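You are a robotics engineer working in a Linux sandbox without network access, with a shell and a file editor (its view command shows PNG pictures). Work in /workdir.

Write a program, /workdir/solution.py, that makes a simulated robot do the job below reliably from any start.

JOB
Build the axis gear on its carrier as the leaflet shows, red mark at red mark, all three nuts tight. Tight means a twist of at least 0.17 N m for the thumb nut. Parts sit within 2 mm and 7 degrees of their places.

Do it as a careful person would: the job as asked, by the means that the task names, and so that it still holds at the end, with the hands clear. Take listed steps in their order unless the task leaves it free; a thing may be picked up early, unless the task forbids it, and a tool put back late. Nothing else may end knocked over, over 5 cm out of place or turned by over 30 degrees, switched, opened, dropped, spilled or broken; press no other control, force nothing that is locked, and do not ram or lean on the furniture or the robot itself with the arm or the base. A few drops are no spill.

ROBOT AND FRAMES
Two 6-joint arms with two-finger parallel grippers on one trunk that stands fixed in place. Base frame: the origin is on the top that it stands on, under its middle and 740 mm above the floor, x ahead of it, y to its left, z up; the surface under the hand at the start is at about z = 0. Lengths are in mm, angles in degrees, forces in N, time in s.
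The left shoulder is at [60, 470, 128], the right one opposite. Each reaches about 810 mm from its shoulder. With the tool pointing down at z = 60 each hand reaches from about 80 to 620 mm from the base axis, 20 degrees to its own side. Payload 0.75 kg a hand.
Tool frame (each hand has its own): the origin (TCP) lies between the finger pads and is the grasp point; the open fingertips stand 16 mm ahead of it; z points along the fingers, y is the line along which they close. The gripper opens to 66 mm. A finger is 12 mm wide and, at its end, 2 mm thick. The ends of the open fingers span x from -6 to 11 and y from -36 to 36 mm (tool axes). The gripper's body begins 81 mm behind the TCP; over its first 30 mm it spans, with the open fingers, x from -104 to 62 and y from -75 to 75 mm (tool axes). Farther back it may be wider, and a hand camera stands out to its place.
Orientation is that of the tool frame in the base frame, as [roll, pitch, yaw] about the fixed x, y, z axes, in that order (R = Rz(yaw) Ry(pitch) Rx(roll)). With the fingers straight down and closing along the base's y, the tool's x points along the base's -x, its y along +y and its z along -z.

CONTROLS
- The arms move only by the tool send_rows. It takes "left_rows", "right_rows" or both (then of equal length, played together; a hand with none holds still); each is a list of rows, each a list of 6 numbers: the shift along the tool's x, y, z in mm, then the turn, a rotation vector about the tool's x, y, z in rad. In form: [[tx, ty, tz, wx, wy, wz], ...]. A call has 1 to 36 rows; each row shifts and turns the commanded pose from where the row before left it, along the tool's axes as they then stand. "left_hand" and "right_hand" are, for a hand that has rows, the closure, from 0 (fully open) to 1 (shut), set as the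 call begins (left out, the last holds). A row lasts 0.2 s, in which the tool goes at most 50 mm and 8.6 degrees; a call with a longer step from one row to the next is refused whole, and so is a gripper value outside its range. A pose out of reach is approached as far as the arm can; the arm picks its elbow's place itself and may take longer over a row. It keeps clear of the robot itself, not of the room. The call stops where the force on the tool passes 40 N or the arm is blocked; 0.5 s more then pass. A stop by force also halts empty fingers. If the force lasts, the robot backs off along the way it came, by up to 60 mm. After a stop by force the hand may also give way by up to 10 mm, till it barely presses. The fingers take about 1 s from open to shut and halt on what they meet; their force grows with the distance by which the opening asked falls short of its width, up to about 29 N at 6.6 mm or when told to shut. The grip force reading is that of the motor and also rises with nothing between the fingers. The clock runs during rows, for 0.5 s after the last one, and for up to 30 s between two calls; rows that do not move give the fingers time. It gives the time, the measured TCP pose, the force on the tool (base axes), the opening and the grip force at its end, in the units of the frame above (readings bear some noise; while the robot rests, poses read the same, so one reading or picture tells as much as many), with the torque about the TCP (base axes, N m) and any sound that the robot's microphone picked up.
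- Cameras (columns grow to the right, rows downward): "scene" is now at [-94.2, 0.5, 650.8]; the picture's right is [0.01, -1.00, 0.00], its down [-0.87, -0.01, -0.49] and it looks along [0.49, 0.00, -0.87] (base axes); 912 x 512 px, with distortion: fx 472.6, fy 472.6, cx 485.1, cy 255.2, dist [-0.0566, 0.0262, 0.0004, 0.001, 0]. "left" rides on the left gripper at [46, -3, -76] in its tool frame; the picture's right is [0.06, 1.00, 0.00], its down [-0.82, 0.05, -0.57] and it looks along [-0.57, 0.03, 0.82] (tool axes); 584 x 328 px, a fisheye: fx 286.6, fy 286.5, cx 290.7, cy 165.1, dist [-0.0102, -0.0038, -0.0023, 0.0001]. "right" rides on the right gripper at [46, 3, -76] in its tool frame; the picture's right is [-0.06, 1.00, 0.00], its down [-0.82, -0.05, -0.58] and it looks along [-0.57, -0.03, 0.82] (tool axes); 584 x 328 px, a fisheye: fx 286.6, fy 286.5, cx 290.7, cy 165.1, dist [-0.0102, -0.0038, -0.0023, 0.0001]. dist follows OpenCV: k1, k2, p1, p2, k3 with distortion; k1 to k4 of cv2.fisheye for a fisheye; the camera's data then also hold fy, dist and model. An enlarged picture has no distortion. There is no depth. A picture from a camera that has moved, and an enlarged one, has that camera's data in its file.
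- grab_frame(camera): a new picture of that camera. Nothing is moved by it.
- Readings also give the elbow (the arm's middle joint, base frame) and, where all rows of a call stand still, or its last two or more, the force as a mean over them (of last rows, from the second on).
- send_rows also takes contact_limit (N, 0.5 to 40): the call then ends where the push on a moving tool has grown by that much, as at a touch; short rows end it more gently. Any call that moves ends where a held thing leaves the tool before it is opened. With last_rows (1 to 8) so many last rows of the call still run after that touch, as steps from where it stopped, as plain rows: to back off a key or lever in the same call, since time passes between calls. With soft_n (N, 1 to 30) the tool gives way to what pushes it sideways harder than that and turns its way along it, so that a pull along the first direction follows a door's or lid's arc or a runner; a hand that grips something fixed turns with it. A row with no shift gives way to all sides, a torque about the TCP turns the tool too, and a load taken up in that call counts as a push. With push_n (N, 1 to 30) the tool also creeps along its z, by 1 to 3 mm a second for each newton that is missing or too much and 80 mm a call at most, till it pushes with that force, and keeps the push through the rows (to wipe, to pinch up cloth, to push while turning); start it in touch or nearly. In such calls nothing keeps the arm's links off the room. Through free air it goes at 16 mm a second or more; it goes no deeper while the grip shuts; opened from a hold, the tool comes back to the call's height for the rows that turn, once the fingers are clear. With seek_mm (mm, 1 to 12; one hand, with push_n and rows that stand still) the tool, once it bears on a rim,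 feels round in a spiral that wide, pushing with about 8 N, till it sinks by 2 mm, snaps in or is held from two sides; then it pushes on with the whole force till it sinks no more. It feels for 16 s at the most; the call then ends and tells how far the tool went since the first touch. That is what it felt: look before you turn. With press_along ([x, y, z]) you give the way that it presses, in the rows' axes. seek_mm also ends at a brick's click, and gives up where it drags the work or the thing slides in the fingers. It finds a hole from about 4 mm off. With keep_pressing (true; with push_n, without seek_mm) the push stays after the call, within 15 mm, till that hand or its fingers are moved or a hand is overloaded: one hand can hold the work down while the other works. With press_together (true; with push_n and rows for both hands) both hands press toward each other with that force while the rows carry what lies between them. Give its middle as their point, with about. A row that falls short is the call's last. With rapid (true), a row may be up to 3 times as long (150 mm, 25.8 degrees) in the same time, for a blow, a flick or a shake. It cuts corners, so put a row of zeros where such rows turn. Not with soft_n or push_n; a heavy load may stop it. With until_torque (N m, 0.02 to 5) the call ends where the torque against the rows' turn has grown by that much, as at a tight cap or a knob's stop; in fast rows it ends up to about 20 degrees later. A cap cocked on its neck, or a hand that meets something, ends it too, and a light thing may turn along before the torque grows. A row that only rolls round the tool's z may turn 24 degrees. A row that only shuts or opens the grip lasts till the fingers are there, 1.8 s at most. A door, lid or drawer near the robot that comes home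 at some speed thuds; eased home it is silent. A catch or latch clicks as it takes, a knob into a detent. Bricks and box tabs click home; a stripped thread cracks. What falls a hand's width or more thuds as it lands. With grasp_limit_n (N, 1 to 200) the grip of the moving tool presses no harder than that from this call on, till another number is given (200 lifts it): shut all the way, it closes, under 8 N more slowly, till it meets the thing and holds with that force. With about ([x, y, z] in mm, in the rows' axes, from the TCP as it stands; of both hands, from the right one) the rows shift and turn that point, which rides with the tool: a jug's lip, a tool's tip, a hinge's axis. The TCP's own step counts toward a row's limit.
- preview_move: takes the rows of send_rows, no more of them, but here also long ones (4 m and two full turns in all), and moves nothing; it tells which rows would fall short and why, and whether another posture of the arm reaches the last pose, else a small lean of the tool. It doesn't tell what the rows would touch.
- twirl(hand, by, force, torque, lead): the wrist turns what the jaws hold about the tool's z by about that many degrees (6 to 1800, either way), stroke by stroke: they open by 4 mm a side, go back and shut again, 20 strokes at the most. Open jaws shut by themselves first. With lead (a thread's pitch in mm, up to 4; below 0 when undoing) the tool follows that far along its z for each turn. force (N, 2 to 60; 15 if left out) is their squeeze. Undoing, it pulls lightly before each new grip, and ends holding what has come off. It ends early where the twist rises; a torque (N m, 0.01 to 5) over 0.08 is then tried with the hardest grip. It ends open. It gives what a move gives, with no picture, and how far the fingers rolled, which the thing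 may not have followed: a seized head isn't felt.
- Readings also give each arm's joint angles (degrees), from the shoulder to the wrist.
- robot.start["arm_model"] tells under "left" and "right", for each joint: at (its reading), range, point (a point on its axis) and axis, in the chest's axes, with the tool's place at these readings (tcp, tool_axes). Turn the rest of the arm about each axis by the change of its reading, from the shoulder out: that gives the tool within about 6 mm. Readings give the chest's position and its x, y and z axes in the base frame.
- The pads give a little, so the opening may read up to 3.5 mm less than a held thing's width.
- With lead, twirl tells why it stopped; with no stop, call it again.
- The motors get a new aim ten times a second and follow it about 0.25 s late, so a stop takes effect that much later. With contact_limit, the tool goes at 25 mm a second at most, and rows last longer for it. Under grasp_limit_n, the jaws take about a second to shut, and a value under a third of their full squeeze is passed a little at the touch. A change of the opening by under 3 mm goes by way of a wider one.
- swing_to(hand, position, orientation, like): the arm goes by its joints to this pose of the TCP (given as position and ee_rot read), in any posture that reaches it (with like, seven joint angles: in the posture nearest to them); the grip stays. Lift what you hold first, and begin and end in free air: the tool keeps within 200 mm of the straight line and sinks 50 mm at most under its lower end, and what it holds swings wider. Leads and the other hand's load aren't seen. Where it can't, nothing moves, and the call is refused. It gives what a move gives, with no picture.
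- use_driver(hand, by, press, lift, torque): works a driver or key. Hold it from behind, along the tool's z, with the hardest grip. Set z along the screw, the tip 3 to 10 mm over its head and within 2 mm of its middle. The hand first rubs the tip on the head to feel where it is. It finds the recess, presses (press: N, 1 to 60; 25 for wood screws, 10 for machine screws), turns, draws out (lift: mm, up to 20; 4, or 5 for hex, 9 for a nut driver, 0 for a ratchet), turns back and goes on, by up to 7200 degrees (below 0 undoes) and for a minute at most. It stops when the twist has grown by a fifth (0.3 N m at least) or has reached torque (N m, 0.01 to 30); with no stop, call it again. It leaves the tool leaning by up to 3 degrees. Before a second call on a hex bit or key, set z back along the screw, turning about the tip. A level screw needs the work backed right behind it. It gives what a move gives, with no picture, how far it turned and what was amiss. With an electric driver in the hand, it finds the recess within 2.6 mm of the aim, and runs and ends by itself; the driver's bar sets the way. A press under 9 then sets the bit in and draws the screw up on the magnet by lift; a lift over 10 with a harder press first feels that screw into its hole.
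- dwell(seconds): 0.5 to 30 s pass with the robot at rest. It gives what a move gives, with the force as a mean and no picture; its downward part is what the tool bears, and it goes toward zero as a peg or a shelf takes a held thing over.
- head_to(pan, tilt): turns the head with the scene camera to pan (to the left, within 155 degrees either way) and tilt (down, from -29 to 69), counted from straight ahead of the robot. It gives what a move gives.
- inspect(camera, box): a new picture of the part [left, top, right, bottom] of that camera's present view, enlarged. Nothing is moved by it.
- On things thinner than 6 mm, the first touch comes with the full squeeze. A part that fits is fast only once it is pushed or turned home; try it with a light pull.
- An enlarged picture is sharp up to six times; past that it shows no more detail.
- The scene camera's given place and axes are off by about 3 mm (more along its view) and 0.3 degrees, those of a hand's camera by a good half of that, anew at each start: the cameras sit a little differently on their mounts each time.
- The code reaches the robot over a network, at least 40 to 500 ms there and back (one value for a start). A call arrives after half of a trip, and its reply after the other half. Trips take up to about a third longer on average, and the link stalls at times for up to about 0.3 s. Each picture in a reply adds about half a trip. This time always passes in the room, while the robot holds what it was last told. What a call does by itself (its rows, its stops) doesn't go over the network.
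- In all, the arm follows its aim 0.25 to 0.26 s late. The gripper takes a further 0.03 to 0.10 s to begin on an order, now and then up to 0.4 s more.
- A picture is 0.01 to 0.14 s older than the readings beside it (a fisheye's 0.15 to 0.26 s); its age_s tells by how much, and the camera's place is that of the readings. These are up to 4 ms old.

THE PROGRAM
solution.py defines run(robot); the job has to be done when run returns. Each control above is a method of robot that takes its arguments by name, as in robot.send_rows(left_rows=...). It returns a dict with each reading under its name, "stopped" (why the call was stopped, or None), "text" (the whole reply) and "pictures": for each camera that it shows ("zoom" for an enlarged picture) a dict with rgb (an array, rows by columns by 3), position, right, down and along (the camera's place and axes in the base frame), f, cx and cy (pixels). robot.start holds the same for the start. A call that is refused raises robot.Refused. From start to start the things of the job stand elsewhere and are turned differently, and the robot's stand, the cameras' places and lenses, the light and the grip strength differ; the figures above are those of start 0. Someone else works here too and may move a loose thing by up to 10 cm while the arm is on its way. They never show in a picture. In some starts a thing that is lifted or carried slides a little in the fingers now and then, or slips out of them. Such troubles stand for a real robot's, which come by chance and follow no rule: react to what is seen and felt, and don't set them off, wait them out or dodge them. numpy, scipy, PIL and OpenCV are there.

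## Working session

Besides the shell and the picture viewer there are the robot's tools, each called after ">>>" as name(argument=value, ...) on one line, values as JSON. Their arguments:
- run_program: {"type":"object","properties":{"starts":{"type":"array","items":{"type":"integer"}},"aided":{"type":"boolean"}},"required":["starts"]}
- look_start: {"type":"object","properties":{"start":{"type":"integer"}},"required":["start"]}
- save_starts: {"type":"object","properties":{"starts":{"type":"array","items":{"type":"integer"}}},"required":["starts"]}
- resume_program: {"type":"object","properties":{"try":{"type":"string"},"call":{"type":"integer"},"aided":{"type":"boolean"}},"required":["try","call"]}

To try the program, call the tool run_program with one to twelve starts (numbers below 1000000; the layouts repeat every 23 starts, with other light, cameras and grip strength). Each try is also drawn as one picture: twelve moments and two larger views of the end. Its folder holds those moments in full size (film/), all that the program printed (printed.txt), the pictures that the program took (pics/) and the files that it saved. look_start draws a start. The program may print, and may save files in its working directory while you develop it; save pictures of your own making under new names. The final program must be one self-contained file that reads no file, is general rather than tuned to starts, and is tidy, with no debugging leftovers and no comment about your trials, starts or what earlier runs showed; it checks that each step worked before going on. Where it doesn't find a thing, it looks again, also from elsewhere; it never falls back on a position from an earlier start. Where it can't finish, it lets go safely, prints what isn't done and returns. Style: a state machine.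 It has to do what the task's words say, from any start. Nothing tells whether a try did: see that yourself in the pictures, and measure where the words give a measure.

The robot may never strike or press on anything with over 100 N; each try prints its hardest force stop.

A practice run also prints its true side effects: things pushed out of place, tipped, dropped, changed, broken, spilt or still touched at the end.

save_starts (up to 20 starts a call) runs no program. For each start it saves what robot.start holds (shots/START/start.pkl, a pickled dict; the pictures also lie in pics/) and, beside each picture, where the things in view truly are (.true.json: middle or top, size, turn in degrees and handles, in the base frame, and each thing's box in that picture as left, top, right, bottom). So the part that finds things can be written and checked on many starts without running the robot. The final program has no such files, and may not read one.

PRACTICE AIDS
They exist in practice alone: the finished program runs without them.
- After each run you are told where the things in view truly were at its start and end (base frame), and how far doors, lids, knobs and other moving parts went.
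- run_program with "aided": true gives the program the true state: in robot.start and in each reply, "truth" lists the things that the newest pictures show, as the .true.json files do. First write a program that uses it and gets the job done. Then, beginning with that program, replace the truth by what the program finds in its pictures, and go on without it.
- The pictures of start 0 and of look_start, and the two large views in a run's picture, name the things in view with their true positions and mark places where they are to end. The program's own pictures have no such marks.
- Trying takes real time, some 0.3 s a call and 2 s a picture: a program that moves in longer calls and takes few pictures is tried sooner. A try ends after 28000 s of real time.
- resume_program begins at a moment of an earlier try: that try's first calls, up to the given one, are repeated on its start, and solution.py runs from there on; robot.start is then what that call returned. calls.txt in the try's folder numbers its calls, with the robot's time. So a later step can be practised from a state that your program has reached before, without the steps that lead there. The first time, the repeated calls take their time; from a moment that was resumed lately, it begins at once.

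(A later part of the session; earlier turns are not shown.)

```bash
cd /workdir; ls; ls dev | head -150; wc -l src/*
```

```text
dev
pics
runs
shots
solution.py
src
start0
__pycache__
build.py
bundle.py
ckl.py
core.py
dbg.py
ed.py
hand_25.pkl
hand_27.pkl
kin.py
lib.py
m0.py
mk.py
probe.py
room0.pkl
room1.pkl
room10.pkl
room11.pkl
room2.pkl
room3.pkl
room4.pkl
room5.pkl
room6.pkl
room7.pkl
room8.pkl
room9.pkl
sm.py
src_017
src_019
src_021
src_026
src_028
t1.py
t10.py
t11.py
t12.py
t13.py
t14.py
t15.py
t16.py
t17.py
t18.py
t19.py
t2.py
t20.py
t21.py
t22.py
t23.py
t3.py
t30.py
t31.py
t32.py
t33.py
t34.py
t35.py
t36.py
t4.py
t40.py
t41.py
t42.py
t43.py
t44.py
t45.py
t46.py
t47.py
t48.py
t49.py
t5.py
t50.py
t51.py
t52.py
t53.py
t54.py
t55.py
t56.py
t57.py
t58.py
t59.py
t6.py
t60.py
t61.py
t62.py
t63.py
t64.py
t65.py
t66.py
t67.py
t68.py
t69.py
t7.py
t8.py
t9.py
tmp.py
tr.sh
view.py
x_dev.py
x_exp1.py
x_exp2.py
x_exp3.py
x_exp4.py
x_exp5.py
x_exp6.py
x_exp7.py
x_exp8.py
x_fr.py
x_log.py
x_parts.py
x_probe.py
x_survey.py
   83 src/a_geometry.py
  123 src/b_shapes.py
  200 src/c_parts.py
  202 src/d_pictures.py
  310 src/e_room.py
  282 src/f_arm.py
  241 src/g_plan.py
  497 src/h_job.py
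 1938 total
```

```bash
cd /workdir; cat src/e_room.py
```

```text
# ---------------------------------------------------------------- the table and what stands on it

HUES = {'wood': (0, 0), 'grey': (-0.18, 0.27), 'gold': (0.09, -0.74), 'blue': (-0.61, 0.84),
        'red': (0.93, 0.15), 'green': (-1.05, -0.24)}
COLOUR_BITS = {colour: 1 << k for k, colour in enumerate([*HUES, 'black'])}
SHOULDERS = {'left': np.array([60.0, 470.0, 128.0]), 'right': np.array([60.0, -470.0, 128.0])}
OWN_POSTS = np.array([[x, y, radius, top] for x, y, _ in SHOULDERS.values() for radius, top in ((103, 5), (71, 175))]
                     + [[0, 0, 56, 12], [0, 0, 46, 92], [0, 0, 24, 700]])
TRAY_HOLES_Z = 4.0
SLOPES = spots(20, 1) * 0.03


def upright(T, z=None):
    """T stood straight, at the height z if that is given."""
    return frame([T[0, 3], T[1, 3], T[2, 3] if z is None else z], yaw=yaw_of(T))


def colours_of(view, wood):
    """For each pixel, a bit for each colour that it may show, judged against the wood. Dull steel and shiny black overlap."""
    shade = np.log((cv2.GaussianBlur(view.rgb.astype(np.float32), (0, 0), 1.0) + 4) / np.float32(wood + 4))
    hue, light = shade[..., [0, 2]] - shade[..., 1:2], shade[..., 1]
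    nearest = np.argmin([norm(hue - np.float32(known)) for known in HUES.values()], 0)
    masks = {colour: nearest == k for k, colour in enumerate(HUES)}
    masks['black'], masks['grey'] = masks['grey'] & (light < -0.45), masks['grey'] & (light > -0.9)
    return sum(mask * np.uint8(COLOUR_BITS[colour]) for colour, mask in masks.items())


def close_colours(view):
    """The colours of a hand camera's view, whose warmest quarter is taken to be wood."""
    rgb = view.rgb[::4, ::4].reshape(-1, 3).astype(float)
    warmth = (rgb[:, 0] - rgb[:, 2]) / (rgb[:, 1] + 30) - view.covered[::4, ::4].ravel()
    return colours_of(view, np.median(rgb[warmth >= np.percentile(warmth, 75)], 0))


def coloured(view, colour, points):
    """Whether each point shows that colour."""
    pixels = view.project(points)
    return (view.sample(pixels, view.colours, cv2.INTER_NEAREST) & COLOUR_BITS[colour] > 0) & view.inside(pixels)


def streak(view, kind, T):
    """The pose near T of a shiny lying rod, whose edges are lost in reflections, by the streak of its colour; or None."""
    half = np.array([kind.part.height / 2, kind.part.radius])
    around = level(grid(*(half + [9, 6]), 0.7), 1.3 * half[1])
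    for _ in range(4):
        hits = coloured(view, kind.colour, carry(T, around))
        points = around[hits, :2] @ [1, 1j]
        if len(points) < 50:
            return None
        middle = points.mean()
        T = T @ frame([middle.real, middle.imag, 0], yaw=np.angle(((points - middle) ** 2).sum(), deg=True) / 2)
    off = np.abs(around[:, :2])
    core, ends, halo = (off < half * [1, 0.4]).all(1), off[:, 0] > 0.7 * half[0], (off > half + 3).any(1)
    return T if min(hits[core].mean(), hits[core & ends].mean() + 0.1) - 3 * hits[halo].mean() > 0.55 else None


def turned_to_mark(views, T):
    """The ring's pose turned by whole holes so that its red mark lies at -x, and how plain the mark is."""
    marks = np.array([heading(180 + a) * 65 + UP * 25 for a in np.arange(-2.5, 2.6, 0.5)])
    poses = [nudge(T, [0, 0, 0, 0, 0, k * RING.period]) for k in range(7)]
    redness = np.zeros(7)
    for view in views:
        pixels = view.project(np.array([carry(pose, marks) for pose in poses]))
        rgb = view.sample(pixels, view.rgb).astype(float) + 4
        red = np.log(rgb[..., 0] * rgb[..., 2] / rgb[..., 1] ** 2)
        redness = np.maximum(redness, ((red - np.median(red)) * view.inside(pixels)).max(1))
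    return poses[redness.argmax()], np.diff(np.sort(redness))[-1]


class Thing:
    """A thing of a kind at its pose T."""

    def __init__(self, kind, T, score=1.0):
        self.kind, self.T, self.score = kind, T, score

    @property
    def place(self):
        return self.T[:3, 3]

    @property
    def middle(self):
        return carry(self.T, UP * self.kind.height / 2)

    @property
    def hull(self):
        return carry(self.T, self.kind.shape.points)

    @property
    def posts(self):
        if self.kind is LEAFLET:
            points = carry(self.T, level(grid(148.5, 207.5, 20) + [148.5, 0]))
            return np.c_[points[:, :2], np.full(len(points), 10.0), points[:, 2] + 10]
        own = self.kind.shape.posts
        tops = carry(self.T, own[:, [0, 1, 3]])
        return np.c_[tops[:, :2], own[:, 2], tops[:, 2]]

    def matches(self, other):
        return other.kind is self.kind and norm(other.place - self.place) < 5

    def clashes(self, other):
        a, b = self.posts, other.posts
        return (norm(a[:, None, :2] - b[:, :2]) < a[:, 2:3] + b[:, 2] - 4).any()


class Room:
    """What is known of the table: the base, the fixed things, the loose parts and those built in.

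    Mirages are parts that a close look did not bear out.
    """

    def __init__(self):
        self.base = self.camera_error = None
        self.fixtures, self.loose, self.built = [], [], []
        self.strangers, self.sides = np.zeros((0, 4)), {}
        self.mirages = []

    @property
    def things(self):
        return [self.base] + self.fixtures + self.loose + self.built

    def posts(self, without=None):
        return np.vstack([OWN_POSTS, self.strangers] + [thing.posts for thing in self.things if thing is not without])

    def rest(self, kind, T):
        """The pose in which a part comes to rest at T's place and turn: on the table, the base or the tray, or across an edge."""
        T = upright(T, 0)
        sole = carry(T, kind.sole)
        supports = [thing for thing in [self.base] + self.fixtures + self.built[:1] if thing.kind is not LEAFLET]
        heights = np.max([thing.kind.shape.top(carry(inv(thing.T), sole)) + thing.place[2] for thing in supports], 0)
        if kind in (PIN, SLEEVE, NUT) and np.isclose(heights[0], TRAY.height):
            return upright(T, TRAY_HOLES_Z)
        middles = (heights - SLOPES @ (sole - T[:3, 3]).T).max(1)
        k = (middles + 0.1 * norm(SLOPES)).argmin()
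        return frame(T[:3, 3] + UP * middles[k], turn(np.degrees(np.cross(unit(SLOPES[k] + UP), UP))) @ T[:3, :3])

    def rests(self, kind, T, eye):
        """The poses in which a part can rest that looks from eye as if it were at T."""
        middle = carry(T, UP * kind.height / 2)
        ray, heights = (eye - middle) / (eye - middle)[2], np.arange(0, 30, 3)
        poses = [self.rest(kind, frame(ray * (z - T[2, 3])) @ T) for z in heights]
        misfit = np.abs([pose[2, 3] for pose in poses] - heights)
        return [poses[k] for k in np.flatnonzero(misfit <= max(1.5, misfit.min()))]

    @contextlib.contextmanager
    def moved(self, part, thing):
        """The room as it would be with that thing in the part's stead."""
        loose = self.loose
        self.loose = [thing if other is part else other for other in loose]
        yield
        self.loose = loose

    def on_base(self, thing):
        return (np.abs(carry(inv(self.base.T), thing.place)[:2]) < 80).all()

    def screens(self, place, reach, without=None):
        """The bodies near a place, which may hide what is looked for there."""
        return [(thing.kind.shape, thing.T) for thing in self.things
                if thing is not without and norm(thing.place[:2] - place[:2]) < reach + thing.kind.radius]

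    def assembly(self):
        """The base with the parts built in, as bodies in its frame."""
        return BASE.body + [(thing.kind.shape, inv(self.base.T) @ thing.T) for thing in self.built]


class Search:
    """Finds loose parts in some views; each view is searched at its share of the places on the table."""
    TABLE = level(grid(355, 600, 1.5) + [305, 0])

    def __init__(self, room, views):
        self.room, self.views = room, views
        places = self.TABLE[(self.TABLE[:, 1] < room.sides['left']) & (self.TABLE[:, 1] > -room.sides['right'])]
        places = places[norm(places - room.base.place) > 80]
        off_middle = np.array([np.abs(view.project(places + UP * 15) / view.size - 0.5).max(1) for view in views])
        self.shares = [places[(off_middle.min(0) < 0.5) & (off_middle.argmin(0) == k)] for k in range(len(views))]

    def candidates(self, kind):
        """Everything that looks like a part of this kind."""
        found = []
        cell = 3 if kind.radius > 15 else 1.5
        yaws = np.arange(0, kind.period, min(30.0, (200 if kind.radius > 30 else 300) / kind.radius)) if kind.period else [0]
        for view, places in zip(self.views, self.shares):
            places = places[::1 if cell < 2 else 3]
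            places = places[coloured(view, kind.colour, places[:, None] + kind.face[::6]).any(1)]
            places = places[coloured(view, kind.colour, places[:, None] + kind.face[::2]).mean(1) > 0.55]
            if len(places):
                for score, T in sweep(view, kind.body, spun(frame(), yaws), places, cell, count=8, apart=kind.radius * 1.5):
                    if score > 0.2:
                        found += self.closer(view, kind, upright(T, self.room.floor(kind, T[:3, 3])), yaws)
        return found

    def closer(self, view, kind, T, yaws):
        """A list with the part near T, if a closer study bears it out."""
        lying = streak(view, kind, T) if kind in SHINY_RODS else None
        if lying is not None:
            return [Thing(kind, lying, 0.58)]
        near = sweep(view, kind.body, spun(T, [0] if kind.radius > 30 else yaws), spots(6 + round(T[2, 3] / 2), 1), 1)
        if not near or near[0][0] < 0.3:
            return []
        views = [other for other in self.views if other.inside(other.project(carry(T, kind.face))).any()]
        fit = Fit(views, kind.body, near[0][1], [3, 3, 0.3, 0.1, 0.1, 8 if kind.period else 0.01], widths=(1.5, 0.7))
        T = upright(fit.T, T[2, 3])
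        score = max((score for other in views for score, _ in sweep(other, kind.body, [T], spots(0, 1), 1)), default=0)
        face = np.max([coloured(other, kind.colour, carry(T, kind.face)) for other in views or [view]], 0)
        face &= view.in_sight(carry(T, kind.face), [(thing.kind.shape, thing.T) for thing in self.room.built])
        if score < 0.45 or face.mean() < 0.5:
            return []
        return [Thing(kind, turned_to_mark(views, T)[0] if kind is RING else T, score)]

    def add_parts(self, wanted):
        """Adds to the loose parts, the plainest first, till there are as many of each sort as are wanted."""
        room = self.room
        kinds = [kind for kind in [*dict.fromkeys(wanted), *FALLEN] if kind.part in wanted]
        found = [thing for kind in kinds for thing in self.candidates(kind)]
        for thing in found:
            thing.score -= 0.05 * (thing.kind in FALLEN) + 0.12 * sum(map(thing.matches, room.mirages))
        for thing in sorted(found, key=lambda thing: -thing.score):
            taken = [other for other in room.loose if other.kind.part is thing.kind.part]
            if len(taken) < wanted.count(thing.kind.part) and thing.score > 0.3 and not any(map(thing.clashes, room.loose)):
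                room.loose.append(thing)
        return found


class Glance(Search):
    """A search in one picture of a hand camera."""

    def __init__(self, room, view):
        for thing in room.things:
            if thing.kind is not TRAY:
                view.cover(thing.hull)
        view.colours = close_colours(view)
        super().__init__(room, [view])

    def find_part(self, kind):
        """Adds one more part of that sort, if one is to be seen. It is then no stranger any more."""
        room, known = self.room, len(self.room.loose)
        self.add_parts([kind] * (1 + sum(thing.kind.part is kind for thing in room.loose)))
        for part in room.loose[known:]:
            room.strangers = room.strangers[norm(room.strangers[:, :2] - part.place[:2]) > kind.radius + kind.height + 10]


class Survey(Search):
    """A search of the whole table, in a picture of the scene camera and enlarged tiles of it."""
    TILES = [np.array([x, y, 15.0]) for x in (70, 275, 500) for y in (-400, -135, 135, 400)]

    def __init__(self, room, whole, tiles):
        self.room, self.whole, self.views = room, whole, tiles
        wood = np.median(whole.sample(whole.project(level(grid(200, 400, 15) + [300, 0])), whole.rgb), 0)
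        if room.base is None:
            self.find_base()
        for view in [whole] + tiles:
            view.T, view.colours = inv(room.camera_error) @ view.T, colours_of(view, wood)
            for x, y, radius, top in OWN_POSTS[OWN_POSTS[:, 3] > 10]:
                view.cover(np.vstack([level(circle(radius, (x - back, y)), z) for back in (0, 99) for z in (0, min(top, 120))]))
        self.find_sides()
        self.find_fixtures()
        super().__init__(room, tiles)
        self.shares = [places[whole.inside(whole.project(places))] for places in self.shares]

    def find_base(self):
        """Finds the base, and by it how far the camera's given pose is off."""
        found = sweep(self.whole, BASE.body, spun(frame([290, 0, 0]), range(-18, 19, 6)), spots(240, 4), 4, count=3, apart=30)
        spread = [5, 5, 4, 0.3, 0.3, 5]
        for _, start in found:
            rough = Fit([self.whole], BASE.body, start, spread, widths=(4, 2, 1))
            fit = Fit(self.views, BASE.body, rough.T, spread, widths=(4, 2, 1, 0.5))
            if fit.share > 0.3:
                self.room.base = Thing(BASE, upright(fit.T, 0))
                self.room.camera_error = fit.T @ inv(self.room.base.T)
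                return
        raise Trouble('the base is not to be seen')

    def find_fixtures(self):
        self.room.fixtures = []
        beside = frame(self.room.base.place + [0, -240, 0])
        for score, T in sweep(self.whole, TRAY.body, spun(beside, range(-24, 25, 3)), spots(120, 4), 4):
            fit = Fit(self.views, TRAY.body, T, [5, 5, 0.3, 0.1, 0.1, 5], widths=(4, 2, 1))
            if fit.share > 0.3:
                self.room.fixtures.append(Thing(TRAY, upright(fit.T, 0), fit.share))
        leaning = frame([520, 0, 2], turn([0, -63, 0]))
        for score, T in sweep(self.whole, LEAFLET.body, spun(leaning, range(-24, 25, 3)), level(grid(110, 280, 7)), 7):
            fit = Fit([self.whole], LEAFLET.body, T, [3, 9, 9, 4, 2, 2], widths=(8, 4, 2))
            self.room.fixtures.append(Thing(LEAFLET, fit.T, score))
            self.whole.cover(self.room.fixtures[-1].hull)

    def find_sides(self):
        """How far the table reaches to either side; a wall may stand there."""
        rows = np.array([[[x, y, 0.0] for y in range(0, 1000, 5)] for x in range(300, 601, 30)])
        for side, sign in (('left', 1), ('right', -1)):
            wood = coloured(self.whole, 'wood', rows * [1, sign, 1])
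            stretch = cv2.erode(wood.astype(np.uint8), np.ones((1, 7), np.uint8))
            self.room.sides[side] = np.median((stretch * rows[..., 1]).max(1)) + 15

    def find_parts(self, wanted):
        """Finds the loose parts anew, but for those on the base."""
        self.room.loose = [thing for thing in self.room.loose if self.room.on_base(thing)]
        return self.add_parts(wanted)

    def find_strangers(self):
        """Posts for whatever else is not wood, as tall as the picture allows."""
        view = self.whole
        for thing in self.room.things:
            view.cover(np.vstack([thing.hull + shift for shift in spots(7, 7)]))
        for x, y, radius, top in OWN_POSTS:
            view.cover(np.vstack([level(circle(1.1 * radius + 10, (x, y)), z) for z in (0, min(top, 175))]))
        places = level(grid(290, 600, 9) + [330, 0])
        heights = np.arange(0, 91, 6)
        pixels = view.project(places[:, None] + heights[:, None] * UP)
        solid = ~coloured(view, 'wood', places[:, None] + heights[:, None] * UP) & view.inside(pixels)
        tops = np.cumprod(solid, 1).sum(1) * 6.0
        self.room.strangers = np.c_[places[:, :2], np.full(len(places), 7.0), tops][tops > 6]
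```

```bash
cd /workdir; cat src/a_geometry.py src/b_shapes.py src/c_parts.py
```

```text
import contextlib
import functools

import numpy as np
import cv2
from scipy.optimize import least_squares
from scipy.spatial.transform import Rotation

UP = np.array([0.0, 0.0, 1.0])


# ---------------------------------------------------------------- geometry

def turn(vector):
    """Rotation matrix of a rotation vector given in degrees."""
    return cv2.Rodrigues(np.radians(np.asarray(vector, float)))[0]


def turn_of(matrix):
    """Rotation vector, in degrees, of a rotation matrix."""
    return np.degrees(Rotation.from_matrix(matrix[:3, :3]).as_rotvec())


def frame(place=(0, 0, 0), axes=None, yaw=0.0):
    T = np.eye(4)
    T[:3, :3] = turn([0, 0, yaw]) if axes is None else axes
    T[:3, 3] = place
    return T


def inv(T):
    return frame(-T[:3, :3].T @ T[:3, 3], T[:3, :3].T)


def carry(T, points):
    return np.asarray(points, float) @ T[:3, :3].T + T[:3, 3]


def nudge(T, step):
    """T shifted (mm) and turned (degrees) in its own axes."""
    return T @ frame(step[:3], turn(step[3:]))


def step_between(A, B):
    D = inv(A) @ B
    return np.r_[D[:3, 3], turn_of(D)]


def norm(v):
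    return np.linalg.norm(v, axis=-1)


def unit(v):
    v = np.asarray(v, float)
    return v / np.maximum(norm(v), 1e-12)[..., None]


def wrap(angle, period=360.0):
    return (angle + period / 2) % period - period / 2


def heading(angle):
    return np.array([np.cos(np.radians(angle)), np.sin(np.radians(angle)), 0.0])


def bearing(v):
    return float(np.degrees(np.arctan2(v[1], v[0])))


def level(points, z=0.0):
    return np.c_[points[:, :2], np.full(len(points), z)]


def yaw_of(T):
    return bearing([T[0, 0] + T[1, 1], T[1, 0] - T[0, 1]])


def lean_of(T):
    return float(np.degrees(np.arccos(np.clip(T[2, 2], -1, 1))))


class Trouble(Exception):
    """A step did not go as planned."""
# ---------------------------------------------------------------- shapes

def circle(radius, centre=(0, 0), count=96):
    a = (np.arange(count) + 0.5) * 2 * np.pi / count
    return np.c_[np.cos(a), np.sin(a)] * radius + np.asarray(centre)[:2]


def rectangle(half_x, half_y):
    return np.array([[-1, -1], [1, -1], [1, 1], [-1, 1]], float) * [half_x, half_y]


def dee(radius, flat, centre=(0, 0)):
    outline = circle(radius)
    outline[:, 1] = np.maximum(outline[:, 1], -flat)
    return outline + centre


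def resample(outline, spacing, least=16):
    """Evenly spaced points of a closed outline, with their tangents."""
    closed = np.vstack([outline, outline[:1]])
    s = np.r_[0, np.cumsum(norm(np.diff(closed, axis=0)))]
    count = max(least, int(s[-1] / spacing))
    at = (np.arange(count) + 0.5) * s[-1] / count

    def point(t):
        return np.c_[np.interp(t % s[-1], s, closed[:, 0]), np.interp(t % s[-1], s, closed[:, 1])]
    return point(at), unit(point(at + 0.4) - point(at - 0.4))


class Shape:
    """A body made of upright slabs, with the edges that a camera can see on it.

    Its posts (x, y, radius, top) are a coarse stand-in that the hand keeps clear of.
    """
    CELL = 0.25

    def __init__(self, spacing):
        self.spacing = spacing
        self.points, self.tangents, self.posts = np.zeros((0, 3)), np.zeros((0, 3)), np.zeros((0, 4))
        self.walls, self.slabs = [], []

    def edge(self, outline, z):
        p, t = resample(outline, self.spacing)
        self.points = np.vstack([self.points, np.c_[p, np.full(len(p), z)]])
        self.tangents = np.vstack([self.tangents, np.c_[t, np.zeros(len(p))]])

    def slab(self, outline, z0, z1, holes=()):
        low, high = outline.min(0) - 1, outline.max(0) + 1
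        mask = np.zeros(np.ceil((high - low) / self.CELL).astype(int)[::-1] + 1, np.uint8)
        for loop, value in [(outline, 1)] + [(hole, 0) for hole in holes]:
            cv2.fillPoly(mask, [np.round((loop - low) / self.CELL * 16).astype(np.int32)], value, shift=4)
        mask = cv2.erode(mask, cv2.getStructuringElement(cv2.MORPH_ELLIPSE, (5, 5)))
        self.slabs.append((np.r_[low, z0 + 0.3], np.r_[high, z1 - 0.3], mask.astype(bool)))

    def column(self, outline, z0, z1, holes=()):
        """A slab whose outline is seen against what lies behind it."""
        count = max(2, int((z1 - z0) / self.spacing))
        p, t = resample(outline, 0.5, 64)
        self.walls.append((p, np.c_[t[:, 1], -t[:, 0]], z0 + (np.arange(count) + 0.5) * (z1 - z0) / count))
        self.slab(outline, z0, z1, holes)

    def block(self, outline, z0, z1, holes=()):
        """A column with sharp edges."""
        self.column(outline, z0, z1, holes)
        self.edge(outline, z0)
        for loop in [outline, *holes]:
            self.edge(loop, z1)

    def post(self, places, radius, top):
        for place in np.atleast_2d(places):
            self.posts = np.vstack([self.posts, [place[0], place[1], radius, top]])

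    def edges(self, eye):
        """Points and directions of the edges and of the outline as seen from eye."""
        points, tangents = [self.points], [self.tangents]
        for p, n, heights in self.walls:
            facing = ((eye[:2] - p) * n).sum(1) > 0
            for i in np.flatnonzero(facing != np.roll(facing, 1)):
                points.append(np.c_[np.tile((p[i] + p[i - 1]) / 2, (len(heights), 1)), heights])
                tangents.append(np.tile(UP, (len(heights), 1)))
        return np.vstack(points), np.vstack(tangents)

    def top(self, points):
        """How high the body reaches at the places of the points."""
        tops = np.zeros(len(points))
        for low, high, mask in self.slabs:
            cell = np.clip(np.round((points[:, :2] - low[:2]) / self.CELL).astype(int), 0, np.array(mask.shape[::-1]) - 1)
            tops = np.maximum(tops, mask[cell[:, 1], cell[:, 0]] * (high[2] + 0.3))
        return tops

    def hides(self, points, eye):
        """Which of the points lie behind this body."""
        hidden = np.zeros(len(points), bool)
        ray = eye - points
        ray[np.abs(ray) < 1e-9] = 1e-9
        for low, high, mask in self.slabs:
            a, b = (low - points) / ray, (high - points) / ray
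            enter = np.maximum(np.minimum(a, b).max(1), 0)
            leave = np.minimum(np.maximum(a, b).min(1), 1)
            k = np.flatnonzero((enter < leave) & ~hidden)
            if len(k):
                t = enter[k, None] + (leave - enter)[k, None] * np.linspace(0, 1, 16)
                cell = np.round((points[k, None, :2] + t[..., None] * ray[k, None, :2] - low[:2]) / self.CELL).astype(int)
                hidden[k] = mask[cell[..., 1], cell[..., 0]].any(1)
        return hidden


class Tipped:
    """A round shape that is put in another pose."""

    def __init__(self, shape, pose):
        self.shape, self.pose, self.points = shape, pose, carry(pose, shape.points)
        radius, length = shape.posts[0, 2:]
        axis = carry(pose, np.outer(np.linspace(0.15, 0.85, 6), UP * length))
        self.posts = np.c_[axis[:, :2], np.tile([radius, self.points[:, 2].max()], (6, 1))]

    def edges(self, eye):
        points, tangents = self.shape.edges(carry(inv(self.pose), eye))
        return carry(self.pose, points), tangents @ self.pose[:3, :3].T

    def hides(self, points, eye):
        back = inv(self.pose)
        return self.shape.hides(carry(back, points), carry(back, eye))
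# ---------------------------------------------------------------- parts
# Each part's frame lies under its middle and has the base's axes when it is in place; the red marks are at -x.

MIDDLE = np.zeros(3)
STUDS = [heading(a) * 28 for a in (0, 120, 240)]
DISC_HOLES = [heading(a) * 28 for a in range(0, 360, 60)]
PIN_HOLES = [heading(k * 360 / 7 - 90) * 52 for k in range(7)]
THROW = 3.0
SEAT_Z, BOSS_Z, COVER_Z, NUT_Z, SHAFT_Z, STUD_Z = 17.0, 31.2, 65.7, 71.3, 77.0, 81.0


def grid(half_x, half_y, spacing):
    x, y = (np.linspace(-half, half, int(2 * half / spacing) + 2) for half in (half_x, half_y))
    return np.stack(np.meshgrid(x, y), -1).reshape(-1, 2)


def base_shape():
    s = Shape(3.0)
    s.block(rectangle(80, 80), 0, 6)
    s.edge(circle(68), SEAT_Z)
    s.slab(circle(68), 6, SEAT_Z)
    s.edge(circle(41), BOSS_Z - 1.5)
    s.edge(circle(39.5), BOSS_Z)
    s.slab(circle(41), SEAT_Z, BOSS_Z - 1.2)
    for corner in rectangle(68, 68):
        s.edge(circle(4.15, corner), 9.5)
    s.spacing = 1.5
    for stud in STUDS:
        s.edge(circle(3, stud), STUD_Z)
        s.column(circle(4, stud), BOSS_Z, STUD_Z - 1)
    s.edge(dee(5.9, 4.0), SHAFT_Z)
    s.column(dee(6, 4.1), BOSS_Z, SHAFT_Z)
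    s.post(grid(68, 68, 18), 14, 9.5)
    s.post(MIDDLE, 68, SEAT_Z)
    s.post(MIDDLE, 41, BOSS_Z)
    s.post(MIDDLE, 6, SHAFT_Z)
    s.post(STUDS, 4, STUD_Z)
    return s


def tray_shape():
    s = Shape(3.0)
    s.block(rectangle(65, 110), 0, 14.5)
    s.post(grid(54, 99, 16), 13, 14.5)
    return s


def leaflet_shape():
    s = Shape(6.0)
    s.edge(rectangle(148.5, 207.5) + [148.5, 0], 0)
    return s


def ring_shape():
    s = Shape(2.5)
    holes = [circle(6.35, place) for place in PIN_HOLES]
    s.block(circle(67.45), 0, 25, [circle(62.5)])
    s.edge(circle(41.3), 14)
    s.edge(circle(41.3), 0)
    s.slab(circle(64), 0, 14, [circle(41.3)] + holes)
    s.spacing = 1.5
    for hole in holes:
        s.edge(hole, 14)
    s.post(MIDDLE, 67.5, 14)
    s.post(circle(65, count=80), 2.8, 25)
    return s


def hole_shape():
    s = Shape(0.5)
    s.edge(circle(6.35), 14)
    return s


def cam_shape(side):
    s = Shape(1.0)
    hole = dee(6.4, 4.35, (0, -side * THROW))
    s.block(circle(12.8), 0, 9.8, [hole])
    s.edge(hole, 0)
    s.post(MIDDLE, 12.8, 10)
    return s


def disc_shape(side):
    t = np.linspace(0, 2 * np.pi, 360, endpoint=False)
    track = 52.8 * np.exp(1j * t) - side * 2.9 * np.exp(7j * t)
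    normal = 52.8 * np.exp(1j * t) - 7 * side * 2.9 * np.exp(7j * t)
    outline = track - 7.45 * normal / np.abs(normal)
    s = Shape(2.0)
    s.block(np.c_[outline.real, outline.imag], 0, 10, [circle(13.35)] + [circle(10.4, place) for place in DISC_HOLES])
    s.post(MIDDLE, 43, 10)
    s.post([heading(a + 15 + 15 * side) * 30 for a in range(0, 360, 60)], 18.5, 10)
    return s


def rod_shape(radius, length, chamfer, bore=(), lying=False):
    s = Shape(0.8)
    end = [(radius, chamfer), (radius - chamfer, 0), *bore]
    for r, inward in end:
        s.edge(circle(r), length - inward)
    for r, inward in end if lying else end[:1]:
        s.edge(circle(r), inward + 0.1)
    s.column(circle(radius), chamfer, length - chamfer)
    s.post(MIDDLE, radius, length)
    return s


def sleeve_shape(lying=False):
    return rod_shape(6.94, 34, 1.0, [(4.95, 0), (4.28, 0.7)], lying)


def pin_shape(lying=False):
    return rod_shape(5.94, 48, 1.5, [], lying)


def cover_shape():
    s = Shape(1.5)
    outline = cv2.convexHull(np.vstack([circle(10.8, stud) for stud in STUDS]).astype(np.float32))[:, 0]
    s.block(outline.astype(float), 0.3, 5.4, [circle(5.0, stud) for stud in STUDS])
    s.edge(circle(10.4), 21)
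    s.edge(circle(7.3), 21)
    s.column(circle(11), 6, 20.3)
    s.post(MIDDLE, 25, 6)
    s.post(STUDS + [0.6 * stud for stud in STUDS], 12, 6)
    s.post(MIDDLE, 11, 21)
    return s


def nut_shape():
    s = Shape(1.0)
    s.block(circle(10.9), 16.4, 27.5)
    s.edge(circle(5.1), 28)
    s.edge(circle(6.95), 0.3)
    s.edge(circle(5.0), 0.3)
    s.column(circle(6.95), 0.3, 16.8)
    s.post(MIDDLE, 11, 28)
    return s


class Kind:
    """A sort of part. Its colour shows on the face (radius, height); it looks the same every period degrees.

    Its sole is the points on which it can rest.
    """

    def __init__(self, name, shape, colour, face, period=0.0):
        self.name, self.shape, self.colour, self.period = name, shape, colour, period
        self.face = np.c_[circle(face[0], count=12), np.full(12, face[1])]
        self.radius, self.height = norm(shape.points[:, :2]).max(), shape.points[:, 2].max()
        self.body = [(shape, np.eye(4))]
        self.part, self.righted, self.pose = self, self, np.eye(4)
        self.sole = np.zeros((1, 3))
        if self.height < self.radius:
            points = level(grid(self.radius, self.radius, self.radius / 12))
            self.sole = points[shape.top(points) > 0]


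class Fallen(Kind):
    """A part that lies on its side or stands on its head; one carry can bring it to the state righted."""

    def __init__(self, state, righted, shape, pose, face, period):
        part = righted.part
        super().__init__(f'{state} {part.name}', Tipped(shape, pose), part.colour, face, period)
        self.part, self.righted, self.pose = part, righted, pose
        self.sole = np.outer(np.linspace(-0.47, 0.47, 25), pose[:3, 2] * [part.height, 0, 0])


def on_its_side(kind, slant=0.0):
    return frame([-kind.height / 2, 0, kind.radius - 17 * np.sin(np.radians(slant))], turn([0, 90 - slant, 0]))


BASE = Kind('base', base_shape(), 'black', (55, SEAT_Z), 360)
TRAY = Kind('tray', tray_shape(), 'grey', (40, 14.5), 180)
LEAFLET = Kind('leaflet', leaflet_shape(), 'grey', (1, 0), 360)
RING = Kind('ring', ring_shape(), 'grey', (44, 14), 360 / 7)
HOLE = Kind('pin hole', hole_shape(), 'black', (3, 14))
GOLD_CAM = Kind('gold cam', cam_shape(-1), 'gold', (11.3, 9.8), 360)
BLACK_CAM = Kind('black cam', cam_shape(1), 'black', (11.3, 9.8), 360)
BLUE_DISC = Kind('blue disc', disc_shape(-1), 'blue', (15.5, 10), 60)
RED_DISC = Kind('red disc', disc_shape(1), 'red', (15.5, 10), 60)
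SLEEVE = Kind('sleeve', sleeve_shape(), 'gold', (5.6, 34))
PIN = Kind('pin', pin_shape(), 'grey', (2.8, 48))
COVER = Kind('cover', cover_shape(), 'green', (9, 21), 120)
NUT = Kind('thumb nut', nut_shape(), 'black', (8, 28))
LYING_SLEEVE = Fallen('lying', SLEEVE, sleeve_shape(True), on_its_side(SLEEVE), (3, 13), 180)
LYING_PIN = Fallen('lying', PIN, pin_shape(True), on_its_side(PIN), (2, 11), 180)
LYING_NUT = Fallen('lying', NUT, NUT.shape, on_its_side(NUT), (3, 17), 360)
SLANTING_NUT = Fallen('slanting', NUT, NUT.shape, on_its_side(NUT, 13.5), (3, 17), 360)
INVERTED_NUT = Fallen('inverted', LYING_NUT, NUT.shape, frame(UP * NUT.height, turn([0, 180, 0])), (8, 12), 0)
SHINY_RODS = [LYING_SLEEVE, LYING_PIN]
FALLEN = SHINY_RODS + [LYING_NUT, SLANTING_NUT, INVERTED_NUT]

# The leaflet's steps: each part with its seat in the base's frame.
STEPS = ([(RING, UP * SEAT_Z),
          (GOLD_CAM, [0, -THROW, BOSS_Z]), (BLUE_DISC, [0, -THROW, BOSS_Z]),
          (BLACK_CAM, [0, THROW, BOSS_Z + 10]), (RED_DISC, [0, THROW, BOSS_Z + 10])]
         + [(SLEEVE, stud + UP * BOSS_Z) for stud in STUDS]
         + [(PIN, hole + UP * SEAT_Z) for hole in PIN_HOLES]
         + [(COVER, UP * COVER_Z)]
         + [(NUT, stud + UP * NUT_Z) for stud in STUDS])
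```

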